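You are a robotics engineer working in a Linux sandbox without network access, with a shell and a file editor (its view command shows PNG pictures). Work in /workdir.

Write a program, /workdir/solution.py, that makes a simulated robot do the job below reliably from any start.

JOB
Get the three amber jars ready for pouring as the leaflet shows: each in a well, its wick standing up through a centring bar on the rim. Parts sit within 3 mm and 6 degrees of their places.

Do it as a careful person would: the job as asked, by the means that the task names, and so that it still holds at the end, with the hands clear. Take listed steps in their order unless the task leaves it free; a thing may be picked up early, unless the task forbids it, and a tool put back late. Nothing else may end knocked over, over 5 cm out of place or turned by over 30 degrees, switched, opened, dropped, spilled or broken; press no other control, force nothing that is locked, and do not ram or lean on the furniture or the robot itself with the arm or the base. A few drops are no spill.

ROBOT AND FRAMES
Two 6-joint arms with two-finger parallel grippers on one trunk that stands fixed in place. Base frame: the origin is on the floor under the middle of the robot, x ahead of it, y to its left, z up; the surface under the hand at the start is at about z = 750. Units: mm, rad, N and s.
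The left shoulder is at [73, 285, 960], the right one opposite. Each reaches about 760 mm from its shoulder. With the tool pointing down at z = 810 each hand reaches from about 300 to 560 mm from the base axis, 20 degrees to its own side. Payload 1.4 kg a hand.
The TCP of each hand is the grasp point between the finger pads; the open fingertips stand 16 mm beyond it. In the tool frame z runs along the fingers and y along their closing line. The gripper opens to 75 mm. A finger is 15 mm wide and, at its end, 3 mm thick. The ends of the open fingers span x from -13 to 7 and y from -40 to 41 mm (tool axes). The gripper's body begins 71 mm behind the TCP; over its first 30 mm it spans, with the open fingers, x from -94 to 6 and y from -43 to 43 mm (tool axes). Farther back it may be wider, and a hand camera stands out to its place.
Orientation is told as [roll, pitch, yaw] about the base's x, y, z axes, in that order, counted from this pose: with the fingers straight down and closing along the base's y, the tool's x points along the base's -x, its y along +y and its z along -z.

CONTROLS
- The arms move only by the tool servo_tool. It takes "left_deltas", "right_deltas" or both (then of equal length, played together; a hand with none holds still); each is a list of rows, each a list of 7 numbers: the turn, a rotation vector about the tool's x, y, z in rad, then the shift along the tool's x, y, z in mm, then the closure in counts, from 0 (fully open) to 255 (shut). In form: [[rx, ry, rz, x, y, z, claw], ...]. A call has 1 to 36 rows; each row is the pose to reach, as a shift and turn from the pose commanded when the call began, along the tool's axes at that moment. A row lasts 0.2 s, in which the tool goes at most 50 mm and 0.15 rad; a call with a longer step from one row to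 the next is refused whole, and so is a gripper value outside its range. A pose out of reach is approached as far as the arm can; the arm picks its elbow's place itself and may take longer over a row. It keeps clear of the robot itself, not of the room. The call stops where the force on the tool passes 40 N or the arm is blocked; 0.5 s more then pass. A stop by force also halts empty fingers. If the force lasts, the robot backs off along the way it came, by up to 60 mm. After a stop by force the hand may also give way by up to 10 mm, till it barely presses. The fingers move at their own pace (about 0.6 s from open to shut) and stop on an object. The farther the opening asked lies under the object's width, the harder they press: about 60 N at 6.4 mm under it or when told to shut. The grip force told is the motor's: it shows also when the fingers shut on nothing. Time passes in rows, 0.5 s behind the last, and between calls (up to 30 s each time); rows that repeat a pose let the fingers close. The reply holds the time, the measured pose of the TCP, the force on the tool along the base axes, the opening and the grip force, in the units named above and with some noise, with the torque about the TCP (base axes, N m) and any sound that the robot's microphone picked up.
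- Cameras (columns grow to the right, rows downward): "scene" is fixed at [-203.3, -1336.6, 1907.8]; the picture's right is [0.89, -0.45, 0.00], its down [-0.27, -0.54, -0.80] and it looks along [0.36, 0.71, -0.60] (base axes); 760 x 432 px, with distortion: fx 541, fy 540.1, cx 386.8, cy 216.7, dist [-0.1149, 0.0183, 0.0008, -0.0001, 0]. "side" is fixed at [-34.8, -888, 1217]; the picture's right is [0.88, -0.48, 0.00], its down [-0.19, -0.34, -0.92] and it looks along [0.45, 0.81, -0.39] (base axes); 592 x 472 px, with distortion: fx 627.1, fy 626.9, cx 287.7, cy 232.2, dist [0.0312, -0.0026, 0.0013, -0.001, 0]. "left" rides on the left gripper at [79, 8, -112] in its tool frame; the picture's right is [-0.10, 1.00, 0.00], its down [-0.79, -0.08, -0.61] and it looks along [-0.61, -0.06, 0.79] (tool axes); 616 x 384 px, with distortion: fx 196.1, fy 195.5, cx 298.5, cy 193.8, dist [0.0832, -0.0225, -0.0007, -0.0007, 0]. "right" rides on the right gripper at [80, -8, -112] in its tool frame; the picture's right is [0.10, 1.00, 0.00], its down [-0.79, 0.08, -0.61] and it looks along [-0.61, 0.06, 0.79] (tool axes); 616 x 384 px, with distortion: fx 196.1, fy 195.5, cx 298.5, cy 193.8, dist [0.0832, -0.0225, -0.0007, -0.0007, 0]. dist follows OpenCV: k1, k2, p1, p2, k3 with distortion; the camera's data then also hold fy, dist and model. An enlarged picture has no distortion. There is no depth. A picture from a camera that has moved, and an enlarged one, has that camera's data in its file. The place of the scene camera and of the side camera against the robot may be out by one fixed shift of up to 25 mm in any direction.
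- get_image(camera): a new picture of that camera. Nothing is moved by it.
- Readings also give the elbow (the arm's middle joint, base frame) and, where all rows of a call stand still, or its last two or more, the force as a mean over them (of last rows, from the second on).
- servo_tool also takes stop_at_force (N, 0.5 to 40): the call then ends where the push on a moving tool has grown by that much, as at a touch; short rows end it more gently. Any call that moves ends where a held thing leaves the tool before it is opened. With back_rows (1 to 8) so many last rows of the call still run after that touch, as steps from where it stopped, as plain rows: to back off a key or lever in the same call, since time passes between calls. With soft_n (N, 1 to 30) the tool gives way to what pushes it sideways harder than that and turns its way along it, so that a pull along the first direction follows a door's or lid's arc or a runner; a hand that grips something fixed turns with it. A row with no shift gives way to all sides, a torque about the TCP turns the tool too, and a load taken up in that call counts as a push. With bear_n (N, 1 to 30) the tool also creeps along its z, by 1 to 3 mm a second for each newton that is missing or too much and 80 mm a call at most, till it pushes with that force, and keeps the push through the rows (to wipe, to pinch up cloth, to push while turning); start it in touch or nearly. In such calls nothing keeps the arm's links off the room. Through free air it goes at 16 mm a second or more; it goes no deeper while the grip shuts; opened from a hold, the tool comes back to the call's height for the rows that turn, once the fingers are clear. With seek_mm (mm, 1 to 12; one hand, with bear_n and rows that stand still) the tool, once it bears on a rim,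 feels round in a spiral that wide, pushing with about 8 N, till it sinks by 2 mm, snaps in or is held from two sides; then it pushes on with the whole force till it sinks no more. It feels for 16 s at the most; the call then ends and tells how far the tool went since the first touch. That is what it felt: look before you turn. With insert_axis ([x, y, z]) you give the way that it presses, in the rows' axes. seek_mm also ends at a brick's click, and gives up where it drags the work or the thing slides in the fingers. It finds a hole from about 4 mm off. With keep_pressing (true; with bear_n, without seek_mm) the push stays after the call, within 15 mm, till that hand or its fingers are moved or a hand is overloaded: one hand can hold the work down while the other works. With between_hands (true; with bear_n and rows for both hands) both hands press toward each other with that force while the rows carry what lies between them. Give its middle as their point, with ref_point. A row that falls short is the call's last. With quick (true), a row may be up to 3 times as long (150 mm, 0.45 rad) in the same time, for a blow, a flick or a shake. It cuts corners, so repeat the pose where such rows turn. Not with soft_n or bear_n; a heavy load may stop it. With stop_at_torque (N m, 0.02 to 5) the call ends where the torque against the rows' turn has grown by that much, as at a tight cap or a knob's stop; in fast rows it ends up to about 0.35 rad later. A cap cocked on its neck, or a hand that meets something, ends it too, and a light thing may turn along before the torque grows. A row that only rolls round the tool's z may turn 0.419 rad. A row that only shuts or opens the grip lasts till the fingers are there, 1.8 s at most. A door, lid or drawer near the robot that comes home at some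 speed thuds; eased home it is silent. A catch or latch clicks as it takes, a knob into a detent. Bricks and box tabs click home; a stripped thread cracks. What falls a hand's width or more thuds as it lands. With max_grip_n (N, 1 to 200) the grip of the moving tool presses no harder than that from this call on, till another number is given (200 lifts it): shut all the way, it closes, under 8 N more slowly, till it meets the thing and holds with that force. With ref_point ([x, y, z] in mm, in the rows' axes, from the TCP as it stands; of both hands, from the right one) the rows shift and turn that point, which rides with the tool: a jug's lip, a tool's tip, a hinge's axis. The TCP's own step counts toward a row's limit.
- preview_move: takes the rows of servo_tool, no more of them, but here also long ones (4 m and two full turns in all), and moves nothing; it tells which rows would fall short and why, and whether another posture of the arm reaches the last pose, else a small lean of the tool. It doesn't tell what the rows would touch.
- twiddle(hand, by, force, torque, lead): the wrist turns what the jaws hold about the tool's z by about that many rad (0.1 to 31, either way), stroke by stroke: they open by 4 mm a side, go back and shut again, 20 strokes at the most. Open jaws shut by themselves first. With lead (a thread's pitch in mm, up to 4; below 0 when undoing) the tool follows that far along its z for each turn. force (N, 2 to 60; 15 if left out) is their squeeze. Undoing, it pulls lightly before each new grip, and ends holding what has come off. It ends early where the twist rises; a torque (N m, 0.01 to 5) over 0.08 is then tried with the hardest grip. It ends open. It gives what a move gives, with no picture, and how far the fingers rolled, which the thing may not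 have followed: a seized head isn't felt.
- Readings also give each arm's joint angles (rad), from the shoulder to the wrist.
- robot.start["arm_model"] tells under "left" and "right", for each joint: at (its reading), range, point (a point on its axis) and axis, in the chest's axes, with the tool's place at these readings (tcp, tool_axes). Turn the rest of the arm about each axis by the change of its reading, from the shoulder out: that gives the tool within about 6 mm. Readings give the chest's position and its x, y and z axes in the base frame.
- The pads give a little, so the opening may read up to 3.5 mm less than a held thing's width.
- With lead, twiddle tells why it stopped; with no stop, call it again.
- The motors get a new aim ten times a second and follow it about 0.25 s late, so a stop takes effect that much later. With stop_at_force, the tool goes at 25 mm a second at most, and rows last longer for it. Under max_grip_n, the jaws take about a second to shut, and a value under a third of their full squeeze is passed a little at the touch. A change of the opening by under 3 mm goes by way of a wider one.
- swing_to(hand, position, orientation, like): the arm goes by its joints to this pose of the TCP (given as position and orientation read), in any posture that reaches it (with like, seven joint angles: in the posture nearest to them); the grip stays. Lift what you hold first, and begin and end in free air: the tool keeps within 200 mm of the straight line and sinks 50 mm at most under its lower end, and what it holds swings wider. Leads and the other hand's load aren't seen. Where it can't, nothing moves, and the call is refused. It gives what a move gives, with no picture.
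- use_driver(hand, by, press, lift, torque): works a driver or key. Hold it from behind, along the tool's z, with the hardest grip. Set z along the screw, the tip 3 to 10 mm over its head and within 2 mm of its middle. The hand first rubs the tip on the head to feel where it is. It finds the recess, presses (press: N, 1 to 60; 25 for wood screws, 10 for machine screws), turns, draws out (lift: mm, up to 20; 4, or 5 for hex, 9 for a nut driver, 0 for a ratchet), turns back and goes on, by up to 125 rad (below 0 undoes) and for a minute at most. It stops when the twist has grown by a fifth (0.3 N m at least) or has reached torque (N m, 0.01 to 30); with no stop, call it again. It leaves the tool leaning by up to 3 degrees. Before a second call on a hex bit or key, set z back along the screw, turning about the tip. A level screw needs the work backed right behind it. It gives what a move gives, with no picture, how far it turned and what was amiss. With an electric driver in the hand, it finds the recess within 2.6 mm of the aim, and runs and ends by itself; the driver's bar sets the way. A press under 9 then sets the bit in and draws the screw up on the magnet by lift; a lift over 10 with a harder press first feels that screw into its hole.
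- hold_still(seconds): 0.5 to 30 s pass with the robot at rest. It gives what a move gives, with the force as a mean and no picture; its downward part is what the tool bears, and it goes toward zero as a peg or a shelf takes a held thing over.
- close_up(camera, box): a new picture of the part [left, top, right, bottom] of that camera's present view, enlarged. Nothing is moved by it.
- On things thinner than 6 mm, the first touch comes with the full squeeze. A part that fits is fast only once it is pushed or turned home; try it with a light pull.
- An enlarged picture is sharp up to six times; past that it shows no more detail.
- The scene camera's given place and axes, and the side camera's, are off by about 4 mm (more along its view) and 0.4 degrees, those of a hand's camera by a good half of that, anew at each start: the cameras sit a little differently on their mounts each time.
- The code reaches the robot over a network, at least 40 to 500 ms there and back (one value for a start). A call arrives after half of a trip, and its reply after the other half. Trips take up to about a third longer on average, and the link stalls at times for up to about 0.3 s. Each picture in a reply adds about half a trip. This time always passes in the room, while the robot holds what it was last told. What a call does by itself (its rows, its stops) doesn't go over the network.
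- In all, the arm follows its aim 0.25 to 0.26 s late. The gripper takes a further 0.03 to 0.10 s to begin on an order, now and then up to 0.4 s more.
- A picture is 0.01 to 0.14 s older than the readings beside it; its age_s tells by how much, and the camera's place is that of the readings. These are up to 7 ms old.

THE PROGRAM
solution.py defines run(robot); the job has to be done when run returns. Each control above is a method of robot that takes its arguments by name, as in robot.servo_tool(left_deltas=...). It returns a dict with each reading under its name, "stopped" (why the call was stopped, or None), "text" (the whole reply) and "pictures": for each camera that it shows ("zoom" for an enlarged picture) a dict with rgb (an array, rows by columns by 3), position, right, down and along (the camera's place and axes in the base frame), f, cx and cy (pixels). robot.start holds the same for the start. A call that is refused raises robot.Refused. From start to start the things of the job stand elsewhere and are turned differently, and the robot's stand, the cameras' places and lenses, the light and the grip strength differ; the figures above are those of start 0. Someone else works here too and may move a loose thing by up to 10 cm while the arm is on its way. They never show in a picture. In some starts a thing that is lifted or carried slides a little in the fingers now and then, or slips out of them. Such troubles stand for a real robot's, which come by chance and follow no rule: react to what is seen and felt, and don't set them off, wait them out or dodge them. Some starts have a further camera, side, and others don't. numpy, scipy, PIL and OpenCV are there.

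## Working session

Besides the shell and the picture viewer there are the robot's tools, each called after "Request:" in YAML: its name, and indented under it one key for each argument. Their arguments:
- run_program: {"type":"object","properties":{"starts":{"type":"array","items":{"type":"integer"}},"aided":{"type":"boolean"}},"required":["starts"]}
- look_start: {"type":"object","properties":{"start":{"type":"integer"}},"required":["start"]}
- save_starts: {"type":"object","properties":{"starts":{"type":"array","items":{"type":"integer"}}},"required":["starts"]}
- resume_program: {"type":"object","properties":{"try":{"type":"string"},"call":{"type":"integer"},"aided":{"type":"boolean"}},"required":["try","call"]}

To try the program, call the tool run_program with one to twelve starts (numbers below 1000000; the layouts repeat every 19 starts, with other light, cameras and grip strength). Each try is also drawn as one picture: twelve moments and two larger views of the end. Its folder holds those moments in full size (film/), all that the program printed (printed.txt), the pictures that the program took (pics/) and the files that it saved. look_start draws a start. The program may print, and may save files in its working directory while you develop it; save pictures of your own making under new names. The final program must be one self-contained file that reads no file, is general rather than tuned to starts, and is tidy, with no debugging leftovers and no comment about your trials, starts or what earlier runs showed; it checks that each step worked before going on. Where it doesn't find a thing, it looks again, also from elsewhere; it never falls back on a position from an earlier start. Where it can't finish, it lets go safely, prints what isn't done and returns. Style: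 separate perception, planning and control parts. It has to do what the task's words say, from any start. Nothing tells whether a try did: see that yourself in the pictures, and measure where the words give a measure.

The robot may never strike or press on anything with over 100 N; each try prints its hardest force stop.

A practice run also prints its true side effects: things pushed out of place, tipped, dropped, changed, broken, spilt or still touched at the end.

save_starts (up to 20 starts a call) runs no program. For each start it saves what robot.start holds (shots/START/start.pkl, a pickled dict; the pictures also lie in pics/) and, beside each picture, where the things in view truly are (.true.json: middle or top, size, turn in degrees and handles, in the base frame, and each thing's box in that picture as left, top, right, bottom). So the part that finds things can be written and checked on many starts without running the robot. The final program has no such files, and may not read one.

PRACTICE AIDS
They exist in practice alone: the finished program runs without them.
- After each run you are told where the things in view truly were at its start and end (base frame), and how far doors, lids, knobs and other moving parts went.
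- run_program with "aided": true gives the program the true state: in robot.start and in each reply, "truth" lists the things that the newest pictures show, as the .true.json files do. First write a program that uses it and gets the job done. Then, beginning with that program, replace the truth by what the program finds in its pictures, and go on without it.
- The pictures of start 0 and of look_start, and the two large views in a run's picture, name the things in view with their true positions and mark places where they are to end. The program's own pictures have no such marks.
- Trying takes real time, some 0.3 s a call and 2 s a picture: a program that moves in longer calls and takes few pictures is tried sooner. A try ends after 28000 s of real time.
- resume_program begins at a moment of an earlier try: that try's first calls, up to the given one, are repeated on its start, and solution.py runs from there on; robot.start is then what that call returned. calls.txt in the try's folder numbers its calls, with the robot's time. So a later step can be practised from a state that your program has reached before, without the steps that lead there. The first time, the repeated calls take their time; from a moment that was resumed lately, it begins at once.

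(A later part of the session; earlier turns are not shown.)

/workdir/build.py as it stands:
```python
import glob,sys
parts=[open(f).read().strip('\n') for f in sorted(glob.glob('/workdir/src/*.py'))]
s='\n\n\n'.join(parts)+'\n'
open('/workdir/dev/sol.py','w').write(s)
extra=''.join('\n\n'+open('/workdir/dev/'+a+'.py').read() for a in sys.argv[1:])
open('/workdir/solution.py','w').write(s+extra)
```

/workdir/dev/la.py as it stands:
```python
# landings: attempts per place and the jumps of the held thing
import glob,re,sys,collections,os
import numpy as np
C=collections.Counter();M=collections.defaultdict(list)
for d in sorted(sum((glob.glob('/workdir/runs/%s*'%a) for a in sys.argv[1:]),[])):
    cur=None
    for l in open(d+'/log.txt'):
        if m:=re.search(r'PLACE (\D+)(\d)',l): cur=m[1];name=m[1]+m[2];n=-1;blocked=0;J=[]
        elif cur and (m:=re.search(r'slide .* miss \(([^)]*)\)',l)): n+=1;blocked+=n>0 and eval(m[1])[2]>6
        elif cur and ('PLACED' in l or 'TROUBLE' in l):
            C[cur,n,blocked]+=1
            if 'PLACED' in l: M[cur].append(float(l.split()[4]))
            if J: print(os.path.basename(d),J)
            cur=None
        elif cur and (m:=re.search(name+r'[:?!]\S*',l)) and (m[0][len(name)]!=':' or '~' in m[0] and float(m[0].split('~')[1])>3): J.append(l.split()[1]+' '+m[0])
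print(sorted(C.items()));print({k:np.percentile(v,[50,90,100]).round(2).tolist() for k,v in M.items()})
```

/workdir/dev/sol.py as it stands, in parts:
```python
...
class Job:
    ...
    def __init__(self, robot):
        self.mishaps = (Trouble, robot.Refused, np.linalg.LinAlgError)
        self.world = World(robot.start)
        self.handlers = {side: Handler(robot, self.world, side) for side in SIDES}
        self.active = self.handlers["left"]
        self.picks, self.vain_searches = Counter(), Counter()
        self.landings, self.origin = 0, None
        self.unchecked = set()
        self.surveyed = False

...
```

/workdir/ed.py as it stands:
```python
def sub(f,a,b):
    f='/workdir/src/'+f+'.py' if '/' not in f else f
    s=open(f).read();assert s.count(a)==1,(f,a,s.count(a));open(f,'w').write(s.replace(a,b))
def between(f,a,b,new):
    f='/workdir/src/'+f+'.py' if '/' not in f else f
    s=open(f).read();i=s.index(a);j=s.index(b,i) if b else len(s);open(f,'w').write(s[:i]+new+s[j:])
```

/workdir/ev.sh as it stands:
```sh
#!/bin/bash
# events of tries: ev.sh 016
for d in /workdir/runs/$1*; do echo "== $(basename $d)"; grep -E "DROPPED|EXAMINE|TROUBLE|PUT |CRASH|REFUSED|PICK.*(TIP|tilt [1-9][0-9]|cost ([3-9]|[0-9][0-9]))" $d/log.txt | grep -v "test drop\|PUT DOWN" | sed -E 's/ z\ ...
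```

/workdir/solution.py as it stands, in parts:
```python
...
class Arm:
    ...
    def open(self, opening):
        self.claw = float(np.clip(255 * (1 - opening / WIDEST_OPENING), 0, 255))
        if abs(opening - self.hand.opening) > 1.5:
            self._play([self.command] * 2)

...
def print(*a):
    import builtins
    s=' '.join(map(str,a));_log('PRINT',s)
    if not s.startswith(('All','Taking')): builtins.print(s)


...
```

Request:
run_program:
  starts: [1,4,6,8,11,15]
  aided: true

```text
start 1: the program ran to its end; ended at 956 s after 364 calls; force stops 0; side effects: none; picture: runs/024_start1/film.png
truly, at the start (base frame, mm): amber votive jar middle [415.0, 240.0, 779.0], turned -153.0 degrees; waxed votive wick middle [456.0, -312.0, 797.0], turned -78.0 degrees; teal centring bar middle [643.0, -124.0, 756.0], turned -24.0 degrees; amber votive jar middle [564.0, 276.0, 779.0], turned 87.0 degrees; waxed votive wick middle [514.0, -300.0, 797.0], turned -78.0 degrees; teal centring bar middle [391.0, -95.0, 756.0], turned 139.0 degrees; amber votive jar middle [625.0, 158.0, 779.0], turned 141.0 degrees; waxed votive wick middle [573.0, -287.0, 797.0], turned -78.0 degrees; teal centring bar middle [475.0, -221.0, 756.0], turned 169.0 degrees; wick stand middle [514.0, -300.0, 755.0], turned -78.0 degrees; cooling plate middle [515.0, -50.0, 762.0], turned -90.0 degrees
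truly, at the end (base frame, mm): amber votive jar middle [515.0, 38.0, 791.0], turned -173.0 degrees; waxed votive wick middle [515.0, -139.0, 810.0], turned -52.0 degrees; teal centring bar middle [515.0, -51.0, 820.0], turned 0.0 degrees; amber votive jar middle [515.0, -50.0, 791.0], turned 47.0 degrees; waxed votive wick middle [515.0, -50.0, 810.0], turned -43.0 degrees; teal centring bar middle [515.0, 38.0, 820.0], turned -180.0 degrees; amber votive jar middle [514.0, -138.0, 791.0], turned 91.0 degrees; waxed votive wick middle [516.0, 38.0, 810.0], turned -32.0 degrees; teal centring bar middle [515.0, -139.0, 820.0], turned -179.0 degrees; wick stand middle [514.0, -300.0, 755.0], turned -78.0 degrees; green plastic wax scraper middle [250.0, -680.0, 753.0], turned -85.0 degrees; yellow sponge middle [160.0, -680.0, 763.0]; blue dried flower middle [332.0, -705.0, 756.0], turned -132.0 degrees; blue dried flower middle [360.0, -705.0, 756.0], turned -150.0 degrees; blue dried flower middle [388.0, -704.0, 756.0], turned -161.0 degrees; blue dried flower middle [347.0, -720.0, 761.0], turned -172.0 degrees

start 4: the program ran to its end; ended at 832 s after 343 calls; force stops 0; side effects: none; picture: runs/024_start4/film.png
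truly, at the start (base frame, mm): amber votive jar middle [321.0, 234.0, 779.0], turned 53.0 degrees; waxed votive wick middle [406.0, -225.0, 797.0], turned -93.0 degrees; teal centring bar middle [317.0, -68.0, 756.0], turned -122.0 degrees; amber votive jar middle [355.0, 142.0, 779.0], turned -88.0 degrees; waxed votive wick middle [466.0, -229.0, 797.0], turned -93.0 degrees; teal centring bar middle [387.0, -29.0, 756.0], turned -97.0 degrees; amber votive jar middle [468.0, 264.0, 779.0], turned 59.0 degrees; waxed votive wick middle [526.0, -232.0, 797.0], turned -93.0 degrees; teal centring bar middle [480.0, -401.0, 756.0], turned -38.0 degrees; cooling plate middle [465.0, -50.0, 762.0], turned -90.0 degrees; green plastic wax scraper middle [200.0, -680.0, 753.0], turned -85.0 degrees; blue dried flower middle [282.0, -705.0, 756.0], turned -132.0 degrees; yellow sponge middle [110.0, -680.0, 763.0]; blue dried flower middle [310.0, -705.0, 756.0], turned -150.0 degrees; blue dried flower middle [297.0, -720.0, 761.0], turned -172.0 degrees; blue flower box lid middle [308.0, -750.0, 792.0], turned to -0.0 degrees (shut 0.0, open 115.0)
truly, at the end (base frame, mm): amber votive jar middle [464.0, 37.0, 791.0], turned 44.0 degrees; waxed votive wick middle [464.0, -139.0, 810.0], turned -89.0 degrees; teal centring bar middle [463.0, -49.0, 820.0], turned 180.0 degrees; amber votive jar middle [464.0, -138.0, 791.0], turned -118.0 degrees; waxed votive wick middle [465.0, -50.0, 810.0], turned -77.0 degrees; teal centring bar middle [464.0, 36.0, 820.0], turned -2.0 degrees; amber votive jar middle [464.0, -50.0, 791.0], turned 18.0 degrees; waxed votive wick middle [464.0, 37.0, 811.0], turned -68.0 degrees; teal centring bar middle [465.0, -138.0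, 820.0], turned 0.0 degrees; wick stand middle [466.0, -229.0, 755.0], turned -93.0 degrees; green plastic wax scraper middle [200.0, -680.0, 753.0], turned -85.0 degrees; blue dried flower middle [282.0, -705.0, 756.0], turned -132.0 degrees; blue dried flower middle [310.0, -705.0, 756.0], turned -150.0 degrees; blue dried flower middle [338.0, -704.0, 756.0], turned -161.0 degrees; blue dried flower middle [297.0, -720.0, 761.0], turned -172.0 degrees; blue dried flower middle [326.0, -720.0, 761.0], turned -163.0 degrees
truly, parts that move: blue flower box lid turns from 0 (shut) to 115 (open) degrees: -0 at the start, -0 to -0 on the way, -0 at the end

start 6: the program ran to its end; ended at 874 s after 372 calls; force stops 0; side effects: none; picture: runs/024_start6/film.png
truly, at the start (base frame, mm): amber votive jar middle [387.0, 205.0, 779.0], turned -46.0 degrees; waxed votive wick middle [483.0, -254.0, 797.0], turned -91.0 degrees; teal centring bar middle [616.0, -160.0, 756.0], turned 42.0 degrees; amber votive jar middle [541.0, 174.0, 779.0], turned 43.0 degrees; waxed votive wick middle [543.0, -255.0, 797.0], turned -91.0 degrees; teal centring bar middle [329.0, -322.0, 756.0], turned 91.0 degrees; amber votive jar middle [351.0, 314.0, 779.0], turned 47.0 degrees; waxed votive wick middle [603.0, -256.0, 797.0], turned -91.0 degrees; teal centring bar middle [436.0, -384.0, 756.0], turned -166.0 degrees; cooling plate middle [465.0, -50.0, 762.0], turned -90.0 degrees; wick stand middle [543.0, -255.0, 755.0], turned -91.0 degrees
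truly, at the end (base frame, mm): amber votive jar middle [464.0, -139.0, 791.0], turned -85.0 degrees; waxed votive wick middle [465.0, -139.0, 810.0], turned -89.0 degrees; teal centring bar middle [464.0, 38.0, 820.0], turned 0.0 degrees; amber votive jar middle [466.0, -51.0, 791.0], turned 23.0 degrees; waxed votive wick middle [465.0, -51.0, 810.0], turned -71.0 degrees; teal centring bar middle [464.0, -139.0, 820.0], turned 180.0 degrees; amber votive jar middle [464.0, 38.0, 791.0], turned 6.0 degrees; waxed votive wick middle [465.0, 39.0, 810.0], turned -69.0 degrees; teal centring bar middle [465.0, -51.0, 820.0], turned 180.0 degrees; wick stand middle [544.0, -255.0, 755.0], turned -91.0 degrees; green plastic wax scraper middle [200.0, -680.0, 753.0], turned -85.0 degrees; blue dried flower middle [282.0, -705.0, 756.0], turned -132.0 degrees; blue dried flower middle [310.0, -705.0, 756.0], turned -150.0 degrees; blue dried flower middle [338.0, -704.0, 756.0], turned -161.0 degrees; blue dried flower middle [297.0, -720.0, 761.0], turned -172.0 degrees; blue dried flower middle [326.0, -720.0, 761.0], turned -163.0 degrees
truly, parts that move: blue flower box lid turns from 0 (shut) to 115 (open) degrees: -0 at the start, -0 to -0 on the way, -0 at the end; yellow flower box lid turns from 0 (shut) to 115 (open) degrees: -0 at the start, -0 to -0 on the way, -0 at the end

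start 8: the program ran to its end; ended at 817 s after 355 calls; force stops 0; side effects: none; picture: runs/024_start8/film.png
truly, at the start (base frame, mm): amber votive jar middle [294.0, 407.0, 779.0], turned 103.0 degrees; waxed votive wick middle [578.0, 58.0, 797.0], turned -33.0 degrees; teal centring bar middle [677.0, -54.0, 756.0], turned -12.0 degrees; amber votive jar middle [359.0, 502.0, 779.0], turned 172.0 degrees; waxed votive wick middle [610.0, 109.0, 797.0], turned -33.0 degrees; teal centring bar middle [546.0, 322.0, 756.0], turned 36.0 degrees; amber votive jar middle [537.0, 413.0, 779.0], turned -127.0 degrees; waxed votive wick middle [642.0, 160.0, 797.0], turned -33.0 degrees; teal centring bar middle [371.0, 127.0, 756.0], turned -8.0 degrees; cooling plate middle [470.0, 258.0, 762.0], turned -45.0 degrees; pink jar candle middle [527.0, -576.0, 784.0], turned -135.0 degrees; cream jar candle middle [583.0, -498.0, 784.0], turned -135.0 degrees; yellow sponge middle [665.0, -438.0, 763.0]; empty candle jar middle [647.0, -576.0, 784.0], turned -135.0 degrees
truly, at the end (base frame, mm): amber votive jar middle [408.0, 320.0, 791.0], turned 58.0 degrees; waxed votive wick middle [470.0, 258.0, 810.0], turned -23.0 degrees; teal centring bar middle [532.0, 194.0, 820.0], turned 45.0 degrees; amber votive jar middle [469.0, 257.0, 791.0], turned 137.0 degrees; waxed votive wick middle [407.0, 320.0, 811.0], turned -12.0 degrees; teal centring bar middle [409.0, 320.0, 820.0], turned 45.0 degrees; amber votive jar middle [532.0, 195.0, 791.0], turned -152.0 degrees; waxed votive wick middle [532.0, 195.0, 810.0], turned -35.0 degrees; teal centring bar middle [468.0, 257.0, 820.0], turned 46.0 degrees; cooling plate middle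 [470.0, 258.0, 762.0], turned -45.0 degrees; cream jar candle middle [583.0, -498.0, 784.0], turned -135.0 degrees; wick stand middle [611.0, 109.0, 755.0], turned -33.0 degrees; yellow sponge middle [665.0, -438.0, 763.0]

start 11: the program ran to its end; ended at 803 s after 331 calls; force stops 0; side effects: none; picture: runs/024_start11/film.png
truly, at the start (base frame, mm): amber votive jar middle [563.0, 28.0, 779.0], turned 87.0 degrees; waxed votive wick middle [510.0, -274.0, 797.0], turned -92.0 degrees; teal centring bar middle [348.0, 0.0, 756.0], turned 0.0 degrees; amber votive jar middle [543.0, 135.0, 779.0], turned -164.0 degrees; waxed votive wick middle [570.0, -277.0, 797.0], turned -92.0 degrees; teal centring bar middle [383.0, -276.0, 756.0], turned -137.0 degrees; amber votive jar middle [397.0, 237.0, 779.0], turned -92.0 degrees; waxed votive wick middle [630.0, -279.0, 797.0], turned -92.0 degrees; teal centring bar middle [354.0, -190.0, 756.0], turned 1.0 degrees; cooling plate middle [465.0, -50.0, 762.0], turned -90.0 degrees; green plastic wax scraper middle [200.0, -680.0, 753.0], turned -85.0 degrees; blue dried flower middle [282.0, -705.0, 756.0], turned -132.0 degrees; yellow sponge middle [110.0, -680.0, 763.0]; blue dried flower middle [310.0, -705.0, 756.0], turned -150.0 degrees; blue dried flower middle [297.0, -720.0, 761.0], turned -172.0 degrees; blue flower box lid middle [308.0, -750.0, 792.0], turned to -0.0 degrees (shut 0.0, open 115.0)
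truly, at the end (base frame, mm): amber votive jar middle [464.0, -138.0, 791.0], turned 67.0 degrees; waxed votive wick middle [464.0, -138.0, 810.0], turned -89.0 degrees; teal centring bar middle [464.0, 38.0, 820.0], turned 0.0 degrees; amber votive jar middle [466.0, -50.0, 791.0], turned 165.0 degrees; waxed votive wick middle [465.0, -50.0, 810.0], turned -73.0 degrees; teal centring bar middle [463.0, -138.0, 820.0], turned -180.0 degrees; amber votive jar middle [465.0, 38.0, 791.0], turned -112.0 degrees; waxed votive wick middle [466.0, 39.0, 811.0], turned -61.0 degrees; teal centring bar middle [465.0, -49.0, 820.0], turned 0.0 degrees; green plastic wax scraper middle [200.0, -680.0, 753.0], turned -85.0 degrees; blue dried flower middle [282.0, -705.0, 756.0], turned -132.0 degrees; blue dried flower middle [310.0, -705.0, 756.0], turned -150.0 degrees; blue dried flower middle [338.0, -704.0, 756.0], turned -161.0 degrees; wick stand middle [570.0, -277.0, 755.0], turned -92.0 degrees; blue dried flower middle [297.0, -720.0, 761.0], turned -172.0 degrees; blue dried flower middle [326.0, -720.0, 761.0], turned -163.0 degrees
truly, parts that move: blue flower box lid turns from 0 (shut) to 115 (open) degrees: -0 at the start, -0 to -0 on the way, -0 at the end

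start 15: the program ran to its end; ended at 747 s after 326 calls; force stops 0; side effects: none; picture: runs/024_start15/film.png
truly, at the start (base frame, mm): amber votive jar middle [603.0, -40.0, 779.0], turned -118.0 degrees; waxed votive wick middle [527.0, -241.0, 797.0], turned -87.0 degrees; teal centring bar middle [529.0, -411.0, 756.0], turned 69.0 degrees; amber votive jar middle [325.0, 192.0, 779.0], turned -109.0 degrees; waxed votive wick middle [587.0, -238.0, 797.0], turned -87.0 degrees; teal centring bar middle [315.0, -414.0, 756.0], turned -86.0 degrees; amber votive jar middle [438.0, 263.0, 779.0], turned 99.0 degrees; waxed votive wick middle [647.0, -235.0, 797.0], turned -87.0 degrees; teal centring bar middle [377.0, -453.0, 756.0], turned 93.0 degrees; green plastic wax scraper middle [200.0, -680.0, 753.0], turned -85.0 degrees; yellow sponge middle [110.0, -680.0, 763.0]; blue dried flower middle [282.0, -705.0, 756.0], turned -132.0 degrees; cooling plate middle [465.0, -50.0, 762.0], turned -90.0 degrees; blue dried flower middle [310.0, -705.0, 756.0], turned -150.0 degrees; blue dried flower middle [297.0, -720.0, 761.0], turned -172.0 degrees; blue flower box lid middle [308.0, -750.0, 792.0], turned to -0.0 degrees (shut 0.0, open 115.0)
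truly, at the end (base frame, mm): amber votive jar middle [465.0, -139.0, 791.0], turned -128.0 degrees; waxed votive wick middle [463.0, -139.0, 810.0], turned -74.0 degrees; teal centring bar middle [464.0, 37.0, 820.0], turned 0.0 degrees; amber votive jar middle [464.0, 37.0, 791.0], turned -109.0 degrees; waxed votive wick middle [465.0, -50.0, 810.0], turned -68.0 degrees; teal centring bar middle [464.0, -139.0, 820.0], turned 0.0 degrees; amber votive jar middle [465.0, -50.0, 791.0], turned 50.0 degrees; waxed votive wick middle [465.0, 38.0, 811.0], turned -67.0 degrees; teal centring bar middle [465.0, -50.0, 820.0], turned -179.0 degrees; green plastic wax scraper middle [200.0, -680.0, 753.0], turned -85.0 degrees; blue dried flower middle [282.0, -705.0, 756.0], turned -132.0 degrees; blue dried flower middle [310.0, -705.0, 756.0], turned -150.0 degrees; blue dried flower middle [338.0, -704.0, 756.0], turned -161.0 degrees; blue dried flower middle [297.0, -720.0, 761.0], turned -172.0 degrees; blue dried flower middle [326.0, -720.0, 761.0], turned -163.0 degrees; yellow sponge middle [110.0, -680.0, 763.0]
truly, parts that move: blue flower box lid turns from 0 (shut) to 115 (open) degrees: -0 at the start, -0 to -0 on the way, -0 at the end
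```

```bash
cd /workdir; W=130 ./ev.sh 024; for s in 1 4 6 8 11 15; do echo == $s; sed -n '/DROPPED/,$p' runs/024_start$s/log.txt | grep -E "PICK|PLACED|_inspect ->" | sed -E 's/ est\(.*//; s/ q \[.*//' | cut -c1-150; done; cd dev; python la.py 024 | tail
```

```text
== 024_start1
 34 81 PUT bar1 (402,21,750)
282 745 DROPPED (called misplaced) wick0
299 785 PUT bar0 (363,-18,750)
== 024_start11
251 597 DROPPED (called misplaced) wick0
268 646 PUT bar0 (324,-57,750)
== 024_start15
247 572 DROPPED (called misplaced) wick0
264 607 PUT bar2 (324,-96,750)
== 024_start4
231 558 PICK bar2 left (387,-31.2,750.1) tilt 0 cost 3.4 lean 45 open 51 
257 618 DROPPED (called misplaced) wick0
274 663 PUT bar0 (324,-18,750)
== 024_start6
280 654 DROPPED (called misplaced) wick0
297 687 PUT bar2 (324,-57,750)
== 024_start8
222 503 PICK bar1 right (681.3,-54.1,750) tilt 0 cost 6.6 lean 50 open 51 
235 533 PUT bar1 (480,99,750)
270 624 DROPPED (called misplaced) wick2
287 664 PUT bar1 (519,372,750)
== 1
288  762 JOB _inspect -> False jar0:0.3 jar1:0.2 jar2:0.2 bar0:0.2 bar1:0.4 bar2:0.1 wick0:0.3 wick1:0.2 wick2:0.2
288  762 PICK bar0 right (515.9,-136.7,813.8) tilt 0 cost 1.6 lean 15
306  809 PICK wick0 right (514.8,-135.7,768.9) tilt 0 cost 1.0 lean 15
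329  862   PLACED wick0 0.22 (0.6,0.1,0.0,-0.2,-0.0,-0.0)
334  873 JOB _inspect -> True jar0:0.3 jar1:0.2 jar2:0.2 bar0:55.7 bar1:0.4 bar2:0.1 wick0:0.2 wick1:0.2 wick2:0.2
334  873 PICK bar0 right (363.7,-19.7,750.1) tilt 0 cost 0.7 lean 20
358  936   PLACED bar0 0.23 (0.5,-0.4,-0.1,0.0,0.1,0.5)
363  948 JOB _inspect -> True jar0:0.3 jar1:0.2 jar2:0.2 bar0:0.3 bar1:0.4 bar2:0.1 wick0:0.2 wick1:0.1 wick2:0.2
== 4
263  634 JOB _inspect -> False jar0:0.3 jar1:0.4 jar2:0.3 bar0:0.3 bar1:0.4 bar2:0.5 wick0:0.4 wick1:0.1 wick2:0.2
264  642 PICK bar0 right (466.1,-140.7,813.9) tilt 0 cost 1.6 lean 20
281  685 PICK wick0 right (465.7,-141.4,769.0) tilt 0 cost 1.0 lean 15
310  757   PLACED wick0 0.15 (0.4,-0.2,0.0,-0.2,0.0,-0.0)
315  767 JOB _inspect -> True jar0:0.2 jar1:0.4 jar2:0.3 bar0:52.9 bar1:0.4 bar2:0.5 wick0:0.2 wick1:0.2 wick2:0.2
315  767 PICK bar0 right (323.9,-17.7,750.0) tilt 0 cost 0.7 lean 20
337  814   PLACED bar0 0.11 (0.3,0.1,-0.1,-0.0,0.1,-0.2)
342  825 JOB _inspect -> True jar0:0.1 jar1:0.4 jar2:0.3 bar0:0.2 bar1:0.4 bar2:0.5 wick0:0.3 wick1:0.2 wick2:0.2
== 6
286  667 JOB _inspect -> False jar0:0.4 jar1:0.4 jar2:0.5 bar0:0.3 bar1:0.2 bar2:0.2 wick0:0.4 wick1:0.1 wick2:0.4
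286  667 PICK bar2 right (466.0,-141.6,814.0) tilt 0 cost 1.6 lean 15
304  711 PICK wick0 right (464.9,-140.3,769.3) tilt 0 cost 1.0 lean 15
334  782   PLACED wick0 0.14 (0.4,-0.0,0.0,-0.3,-0.1,-0.0)
339  792 JOB _inspect -> True jar0:0.4 jar1:0.4 jar2:0.5 bar0:0.3 bar1:0.2 bar2:52.6 wick0:0.1 wick1:0.1 wick2:0.2
339  792 PICK bar2 right (323.5,-57.4,750.0) tilt 0 cost 0.7 lean 20
366  856   PLACED bar2 0.22 (-0.5,-0.3,-0.2,0.0,0.1,-0.0)
371  866 JOB _inspect -> True jar0:0.4 jar1:0.4 jar2:0.5 bar0:0.3 bar1:0.3 bar2:0.2 wick0:0.2 wick1:0.2 wick2:0.4
== 8
276  642 JOB _inspect -> False jar0:0.2 jar1:0.4 jar2:0.5 bar0:0.4 bar1:0.3 bar2:0.3 wick0:0.1 wick1:0.5 wick2:0.3
276  642 PICK bar1 left (536.0,196.2,814.1) tilt 0 cost 2.1 lean 15
294  686 PICK wick2 left (535.1,196.6,769.3) tilt 0 cost 1.0 lean 20
320  738   PLACED wick2 0.51 (1.5,0.1,0.1,-0.1,0.0,0.0)
325  749 JOB _inspect -> True jar0:0.3 jar1:0.4 jar2:0.4 bar0:0.4 bar1:45.6 bar2:0.4 wick0:0.1 wick1:0.5 wick2:0.3
325  749 PICK bar1 left (519.3,371.9,749.9) tilt 0 cost 0.8 lean 15
349  800   PLACED bar1 0.50 (-1.2,-0.9,-0.1,0.0,0.0,-0.5)
354  812 JOB _inspect -> True jar0:0.3 jar1:0.5 jar2:0.4 bar0:0.5 bar1:0.4 bar2:0.3 wick0:0.1 wick1:0.5 wick2:0.3
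== 11
257  615 JOB _inspect -> False jar0:0.2 jar1:0.2 jar2:0.4 bar0:0.2 bar1:0.4 bar2:0.2 wick0:0.2 wick1:0.1 wick2:0.4
258  624 PICK bar0 right (463.4,-138.4,814.1) tilt 0 cost 1.7 lean 20
275  669 PICK wick0 right (464.3,-138.0,769.1) tilt 0 cost 1.0 lean 20
297  718   PLACED wick0 0.10 (-0.1,0.3,0.0,0.1,-0.0,-0.0)
302  729 JOB _inspect -> True jar0:0.2 jar1:0.2 jar2:0.4 bar0:52.1 bar1:0.3 bar2:0.2 wick0:0.1 wick1:0.1 wick2:0.5
302  729 PICK bar0 right (323.3,-57.1,750.0) tilt 0 cost 0.7 lean 20
325  784   PLACED bar0 0.38 (1.1,0.1,-0.2,-0.0,-0.1,0.5)
330  795 JOB _inspect -> True jar0:0.3 jar1:0.2 jar2:0.4 bar0:0.3 bar1:0.4 bar2:0.2 wick0:0.1 wick1:0.2 wick2:0.4
== 15
253  587 JOB _inspect -> False jar0:0.3 jar1:0.3 jar2:0.4 bar0:0.2 bar1:0.3 bar2:0.4 wick0:0.3 wick1:0.2 wick2:0.2
253  587 PICK bar2 right (466.1,-139.8,814.0) tilt 0 cost 1.7 lean 15
271  629 PICK wick0 right (465.2,-139.2,769.4) tilt 0 cost 1.0 lean 15
293  673   PLACED wick0 0.35 (-0.6,0.9,-0.0,0.1,0.0,-0.0)
298  683 JOB _inspect -> True jar0:0.3 jar1:0.3 jar2:0.4 bar0:0.2 bar1:0.3 bar2:53.8 wick0:0.4 wick1:0.2 wick2:0.2
298  683 PICK bar2 right (323.8,-96.4,750.2) tilt 0 cost 0.7 lean 15
320  729   PLACED bar2 0.19 (0.1,0.5,-0.1,-0.0,-0.1,0.1)
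325  740 JOB _inspect -> True jar0:0.3 jar1:0.3 jar2:0.3 bar0:0.2 bar1:0.3 bar2:0.4 wick0:0.6 wick1:0.2 wick2:0.2
024_start1 ['pic41 jar1?:44/45/57e6', 'pic42 jar1?:49/50/49', 'pic43 jar1?:49/49/43', 'pic44 jar1?:38/53/34e4']
024_start15 ['pic16 jar0:26/85/85~3.4']
024_start6 ['pic51 wick0:45/79/82e3~4.5']
[(('bar', 1, 0), 22), (('bar', 2, 0), 2), (('jar', 1, 0), 18), (('wick', 1, 0), 11), (('wick', 2, 0), 11), (('wick', 3, 0), 3)]
{'jar': [0.36, 0.58, 0.65], 'wick': [0.18, 0.39, 1.5], 'bar': [0.28, 0.45, 0.5]}
```

```bash
cd /workdir; sed -n 1,45p src/a_geometry.py; cat src/d_finder.py; python build.py; awk 'length>100' solution.py; python - <<'E'
import ast,re,collections
s=open('/workdir/solution.py').read();t=ast.parse(s)
names=collections.Counter(re.findall(r'\w+',s))
for n in ast.walk(t):
    if isinstance(n,(ast.FunctionDef,ast.ClassDef)) and names[n.name]<2: print('unused def',n.name)
    if isinstance(n,ast.Name) and isinstance(n.ctx,ast.Store) and names[n.id]<2: print('unused',n.id)
    if isinstance(n,ast.Attribute) and isinstance(n.ctx,ast.Store) and names[n.attr]<2: print('unused attr',n.attr)
    if isinstance(n,ast.alias) and names[n.asname or n.name]<2: print('unused import',n.name)
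    if isinstance(n,ast.FunctionDef):
        st={x.id for x in ast.walk(n) if isinstance(x,ast.Name) and isinstance(x.ctx,ast.Store)}|{a.arg for a in n.args.args}
        ld={x.id for x in ast.walk(n) if isinstance(x,ast.Name) and isinstance(x.ctx,ast.Load)}
        if st-ld-{'_','self'}: print('unused local',n.name,st-ld-{'_','self'})
E
grep -n "#" solution.py | grep -v "=====" | cut -c1-140
```

```text
"""Makes three votive jars ready for pouring: jars into the wells of the cooling plate, a wick
into each jar, and a centring bar over each wick, lying across the plate.

Perception fits edge models of the parts to the pictures and keeps them, together with the
errors of the arms and cameras, in one Kalman filter. Planning chooses hand, grasp and route
with a model of the arms. Control moves the soft arms under the eye of the hand cameras.
Lengths are in mm, angles in rad, and poses are 4 x 4 matrices.
"""
from collections import Counter, namedtuple
from contextlib import suppress
from itertools import product

import cv2
import numpy as np
from scipy.linalg import block_diag
from scipy.optimize import linear_sum_assignment
from scipy.spatial.distance import cdist
from scipy.spatial.transform import Rotation

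# ======================================================================================
# Geometry
# ======================================================================================

DEG = np.pi / 180
TABLE_Z = 750.0
SIDES = ("left", "right")
X, Y, Z = np.eye(3)
FINGERS_DOWN = np.diag([-1.0, 1.0, -1.0, 1.0])


def shift(x=0.0, y=0.0, z=0.0):
    """Translation; arrays give a stack of poses."""
    offset = np.stack(np.broadcast_arrays(x, y, z), axis=-1)
    pose = np.tile(np.eye(4), offset.shape[:-1] + (1, 1))
    pose[..., :3, 3] = offset
    return pose


def turn(axis, angle):
    """Rotation about "x", "y" or "z"; an array of angles gives a stack of poses."""
    i, j = {"x": (1, 2), "y": (2, 0), "z": (0, 1)}[axis]
    pose = np.tile(np.eye(4), np.shape(angle) + (1, 1))
    pose[..., i, i] = pose[..., j, j] = np.cos(angle)
    pose[..., j, i] = np.sin(angle)
    pose[..., i, j] = -np.sin(angle)
# ======================================================================================
# Perception: finding parts on the table
# ======================================================================================

CELL = 3.0
GRID = np.stack(np.meshgrid(np.arange(90, 960, CELL), np.arange(-720, 720, CELL)), axis=-1)
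SLANTS = np.arange(0, 180, 15) * DEG


def disc(radius):
    size = 2 * int(radius / CELL) + 1
    return cv2.getStructuringElement(cv2.MORPH_ELLIPSE, (size, size))


def read_off(chart, points):
    """The values of a chart of the grid under some points."""
    cells = np.clip((points[..., :2] - GRID[0, 0]) / CELL, 0, np.array(chart.shape[::-1]) - 1)
    return chart[cells[..., 1].astype(int), cells[..., 0].astype(int)]


def classify(view):
    """How much each pixel has each colour."""
    lightness, warmth, greenness = np.moveaxis(view.features, -1, 0)
    plain = ramp(greenness, 0.33, 0.18)
    return {"table": ramp(warmth, -0.16, -0.27) * plain * ramp(lightness, 48, 62),
            "teal": (1 - plain) * ramp(warmth, 0.05, -0.15),
            "pale": ramp(warmth, -0.26, -0.12) * ramp(warmth, 0.5, 0.3) * ramp(lightness, 92, 112),
            "wood": ramp(warmth, 0.08, 0.3) * ramp(lightness, 115, 140),
            "amber": ramp(warmth, -0.08, 0.2) * ramp(lightness, 158, 130),
            "any": np.ones_like(plain)}


def streaks(view, width):
    """For each slant, how much each pixel lies on a thin line that differs from both its sides."""
    image = np.dstack([np.log(view.features[..., 0]), 1.5 * view.features[..., 1]])
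    not_blue = ramp(view.features[..., 1], -0.32, -0.2)
    x, y = np.meshgrid(*2 * [np.arange(-18, 19)])
    for angle in SLANTS:
        along, across = x * np.cos(angle) + y * np.sin(angle), y * np.cos(angle) - x * np.sin(angle)
        bands = [np.exp(-(along / 9) ** 2 - (across - k * (width + 1)) ** 2) for k in (-1, 0, 1)]
        left, middle, right = (cv2.filter2D(image, -1, band / band.sum()) for band in bands)
        contrast = np.sqrt(np.maximum(np.sum((middle - left) * (middle - right), axis=2), 0))
        yield ramp(contrast, 0.03, 0.15) * not_blue


class Finder:
    """Lays a view out on level planes and seeks patches with a part's colour and outline."""

    RIM = (4.0, 13.0)
    FLATTEST_VIEW = 0.45

    def __init__(self, view, camera):
        self.view, self.camera = view, camera
        self.colours = classify(view)

    def layer(self, colour, heights):
        """The share of a colour that is seen over each cell, averaged over some heights."""
        layers = []
        for height in heights:
            points = np.dstack([GRID, np.full(GRID.shape[:2], TABLE_Z + height)])
            steep = unit(self.camera[:3, 3] - points)[..., 2] > self.FLATTEST_VIEW
            pixels = self.view.project(carry(invert(self.camera), points))
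            layers.append(steep * sample(self.colours[colour] * self.view.free, pixels))
        return np.mean(layers, axis=0)

    def bare_table(self):
        """The cells of the largest blue patch."""
        blue = (self.layer("table", [0]) > 0.5).astype(np.uint8)
        _, labels = cv2.connectedComponents(cv2.morphologyEx(blue, cv2.MORPH_OPEN, disc(6)))
        return labels == 1 + np.argmax(np.bincount(labels.ravel(), minlength=2)[1:])

    def find(self, shape, most=5):
        """Likely poses of a part that stands on the table, the best first."""
        length, width, heights = shape.footprint
        seen, own, table = (self.layer(name, heights) for name in ("any", shape.colour, "table"))
        best, best_angle = np.zeros_like(own), np.zeros_like(own)
        for angle, core, rim in self._templates(length, width):
            core_seen, rim_seen = (cv2.filter2D(seen, -1, part) + 1e-3 for part in (core, rim))
            score = (cv2.filter2D(own, -1, core) / core_seen ** 0.75
                     - 0.6 * cv2.filter2D(own, -1, rim) / rim_seen)
            score *= (core_seen > 0.75) & (cv2.filter2D(table, -1, rim) > 0.35)
            best_angle[score > best] = angle
            best = np.maximum(best, score)
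        poses = []
        while len(poses) < most and best.max() > 0.45:
            cell = np.unravel_index(best.argmax(), best.shape)
            poses.append(shift(*GRID[cell], TABLE_Z) @ turn("z", float(best_angle[cell])))
            best[np.linalg.norm(GRID - GRID[cell], axis=-1) < 0.7 * length] = 0
        return poses

    def _templates(self, length, width):
        """For each angle, the weights of the cells within an outline and of those round it."""
        reach = int((np.hypot(length, width) / 2 + self.RIM[1]) / CELL)
        x, y = CELL * np.array(np.meshgrid(*2 * [np.arange(-reach, reach + 1)]))
        is_disc = length == width
        for angle in np.arange(0, np.pi, np.pi if is_disc else 12 / length):
            along = np.abs(x * np.cos(angle) + y * np.sin(angle)) - length / 2
            across = np.abs(y * np.cos(angle) - x * np.sin(angle)) - width / 2
            outside = np.hypot(x, y) - width / 2 if is_disc else np.maximum(along, across)
            core = ramp(outside, CELL / 2, -CELL / 2)
            rim = 1.0 * (outside > self.RIM[0]) * (outside < self.RIM[1])
            yield angle, core / core.sum(), rim / rim.sum()


class Carver:
    """Finds a fallen part as the rod in space that looks like it in shots from several sides.

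    Masks tell which pixels of each shot may speak; gaps, how far points lie in free space.
    """

    LEAST_SCORE = 0.1

    def __init__(self, shots, masks, shape, gaps):
        self.shots, self.shape, self.gaps = shots, shape, gaps
        self.maps = [np.vstack(0.45 + (self._likeness(*shot) - 0.4) * mask)
                     for shot, mask in zip(shots, masks)]
        self.along = np.linspace(-0.5, 0.5, 20)[:, None] * shape.spine
        self.random = np.random.default_rng(0)

    def rods(self, spot, reach, most=4):
        """Poses in the middle of likely rods near a spot, with x along them, the best first."""
        across = np.linspace(-reach, reach, 100)
        cells = np.stack(np.meshgrid(spot[0] + across, spot[1] + across,
                                     TABLE_Z + np.arange(3, 108, reach / 50)), axis=-1)
        votes = self._votes(cells.reshape(len(across), -1, 3)).ravel()
        cells = cells.reshape(-1, 3)[np.argsort(-votes)[:40000]]
        cells = cells[self.gaps(cells) > 2][:1500]
        if not len(cells):
            return []
        first, second = cells[self.random.integers(len(cells), size=(2, 30000))]
        middles = np.vstack([(first + second) / 2, cells])
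        axes = np.vstack([unit(first - second), 0 * cells + Z])
        scores, poses = self._scores(middles, axes), []
        while len(poses) < most and scores.max() > self.LEAST_SCORE:
            middle = middles[scores.argmax()]
            poses.append(self._refined(middle, axes[scores.argmax()]))
            taken = np.vstack([middle, carry(poses[-1], self.along * X)])
            scores[cdist(middles, taken).min(axis=1) < 12 + self.shape.girth / 2] = 0
        return poses

    def _refined(self, middle, axis):
        for spread in (2.0, 1.5, 1.0, 0.5):
            axes = unit(axis + spread * self.random.normal(0, 0.04, (400, 3)))
            middles = middle + spread * (self.random.normal(0, 1, (400, 3))
                                         + self.random.normal(0, 5, (400, 1)) * axis)
            best = np.argsort(-self._scores(middles, axes))[:10]
            middle, axis = middles[best].mean(axis=0), unit(axes[best].mean(axis=0))
        x, y, z = axis if self.shape.spine else X
        return shift(*middle) @ turn("z", np.arctan2(y, x)) @ turn("y", -np.arcsin(z))

    def _scores(self, middles, axes):
        """A rod can neither lie within things nor float, and one seen end on proves little."""
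        points = middles[:, None] + self.along * axes[:, None]
        broadside = np.mean([np.linalg.norm(np.cross(axes, unit(middles - eye[:3, 3])), axis=1)
                             for _, eye in self.shots], axis=0) if self.shape.spine else 1
        gap = self.gaps(points[:, [0, 6, 13, -1]]).min(axis=1)
        rests = ramp(gap, -8, 0) * ramp(gap - self.shape.girth / 2, 16, 10)
        return self._votes(points, self.shape is WICK).mean(axis=1) * np.sqrt(broadside) * rests

    def _votes(self, points, slanted=False):
        """Near 1 where all shots agree; a shot that does not show a point half agrees.

        If slanted, only those streaks count that run along each row of points.
        """
        votes = []
        for (view, eye), layers in zip(self.shots, self.maps):
            pixels = view.project(carry(invert(eye), points))
            right, down = (pixels[:, -1] - pixels[:, 0]).T
            layer = slanted * (1 + np.round(np.arctan2(down, right) / SLANTS[1]) % len(SLANTS))
            pixels = np.clip(pixels, 0, np.array(view.free.shape[::-1]) - 1)
            pixels[..., 1] += len(view.free) * layer[:, None]
            votes.append(sample(layers, pixels))
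        return np.prod(votes, axis=0) ** (2 / len(votes))

    def _likeness(self, view, eye):
        """A layer of likeness at any slant and, for a wick, one for each slant."""
        width = self.shape.girth * view.focal / (eye[2, 3] - TABLE_Z)
        if self.shape is not WICK:
            return cv2.GaussianBlur(classify(view)[self.shape.colour], (0, 0), width / 4)[None]
        layers = [cv2.GaussianBlur(cv2.dilate(layer, np.ones((3, 3))), (0, 0), 1.5)
                  for layer in streaks(view, width)]
        return np.array([np.max(layers, axis=0), *layers])
unused local credit {'angle'}
21:# Geometry
147:# Perception: shapes of the parts
150:# Weights of lightness, warmth and greenness that are larger inside an edge than outside it.
425:# Perception: fitting a shape to a picture
428:# Support is the share of the visible outline that lies on edges; exposure, the share visible.
612:# Perception: finding parts on the table
796:# Perception: one Kalman filter for the arms, their cameras and the parts
934:# Perception: what is known of the table
1277:# Planning: hands, grasps and routes
1390:    # With the tool far off its axis, a part cannot be stood up, only laid down in a better way.
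1516:# Control: one arm with its gripper and camera
1683:# Control: picking and placing
1686:# Heights over the goal for the look, the aim and the release; the level errors allowed in the aim
1687:# and, at first, at the release; the opening that lets go.
1702:    # A tab wedges in its pocket if the closing fingers force it to one side.
1911:# Control: the job
```

```bash
cd /workdir; cat > /tmp/e.py <<'E'
from ed import *
sub('j_job','(Trouble, robot.Refused, np.linalg.LinAlgError)','(Trouble, robot.Refused, ValueError, cv2.error)')
E
PYTHONPATH=. python /tmp/e.py; python -c "
import numpy as np;print(np.linalg.LinAlgError.__mro__, np.__version__)"; python build.py hook; cd dev; python smoke.py 015_start40 | tail -4; ls ../runs/024_start1 | grep -v "^ov"; cp -r ../src /tmp/src_025
```

```text
(<class 'numpy.linalg.LinAlgError'>, <class 'ValueError'>, <class 'Exception'>, <class 'BaseException'>, <class 'object'>) 2.3.5
All jars are in place.
All wicks are in place.
All centring bars are in place.
t 407.79999999999995
calls.txt
film
film.png
log.pkl
log.txt
pics
printed.txt
solution.py
```

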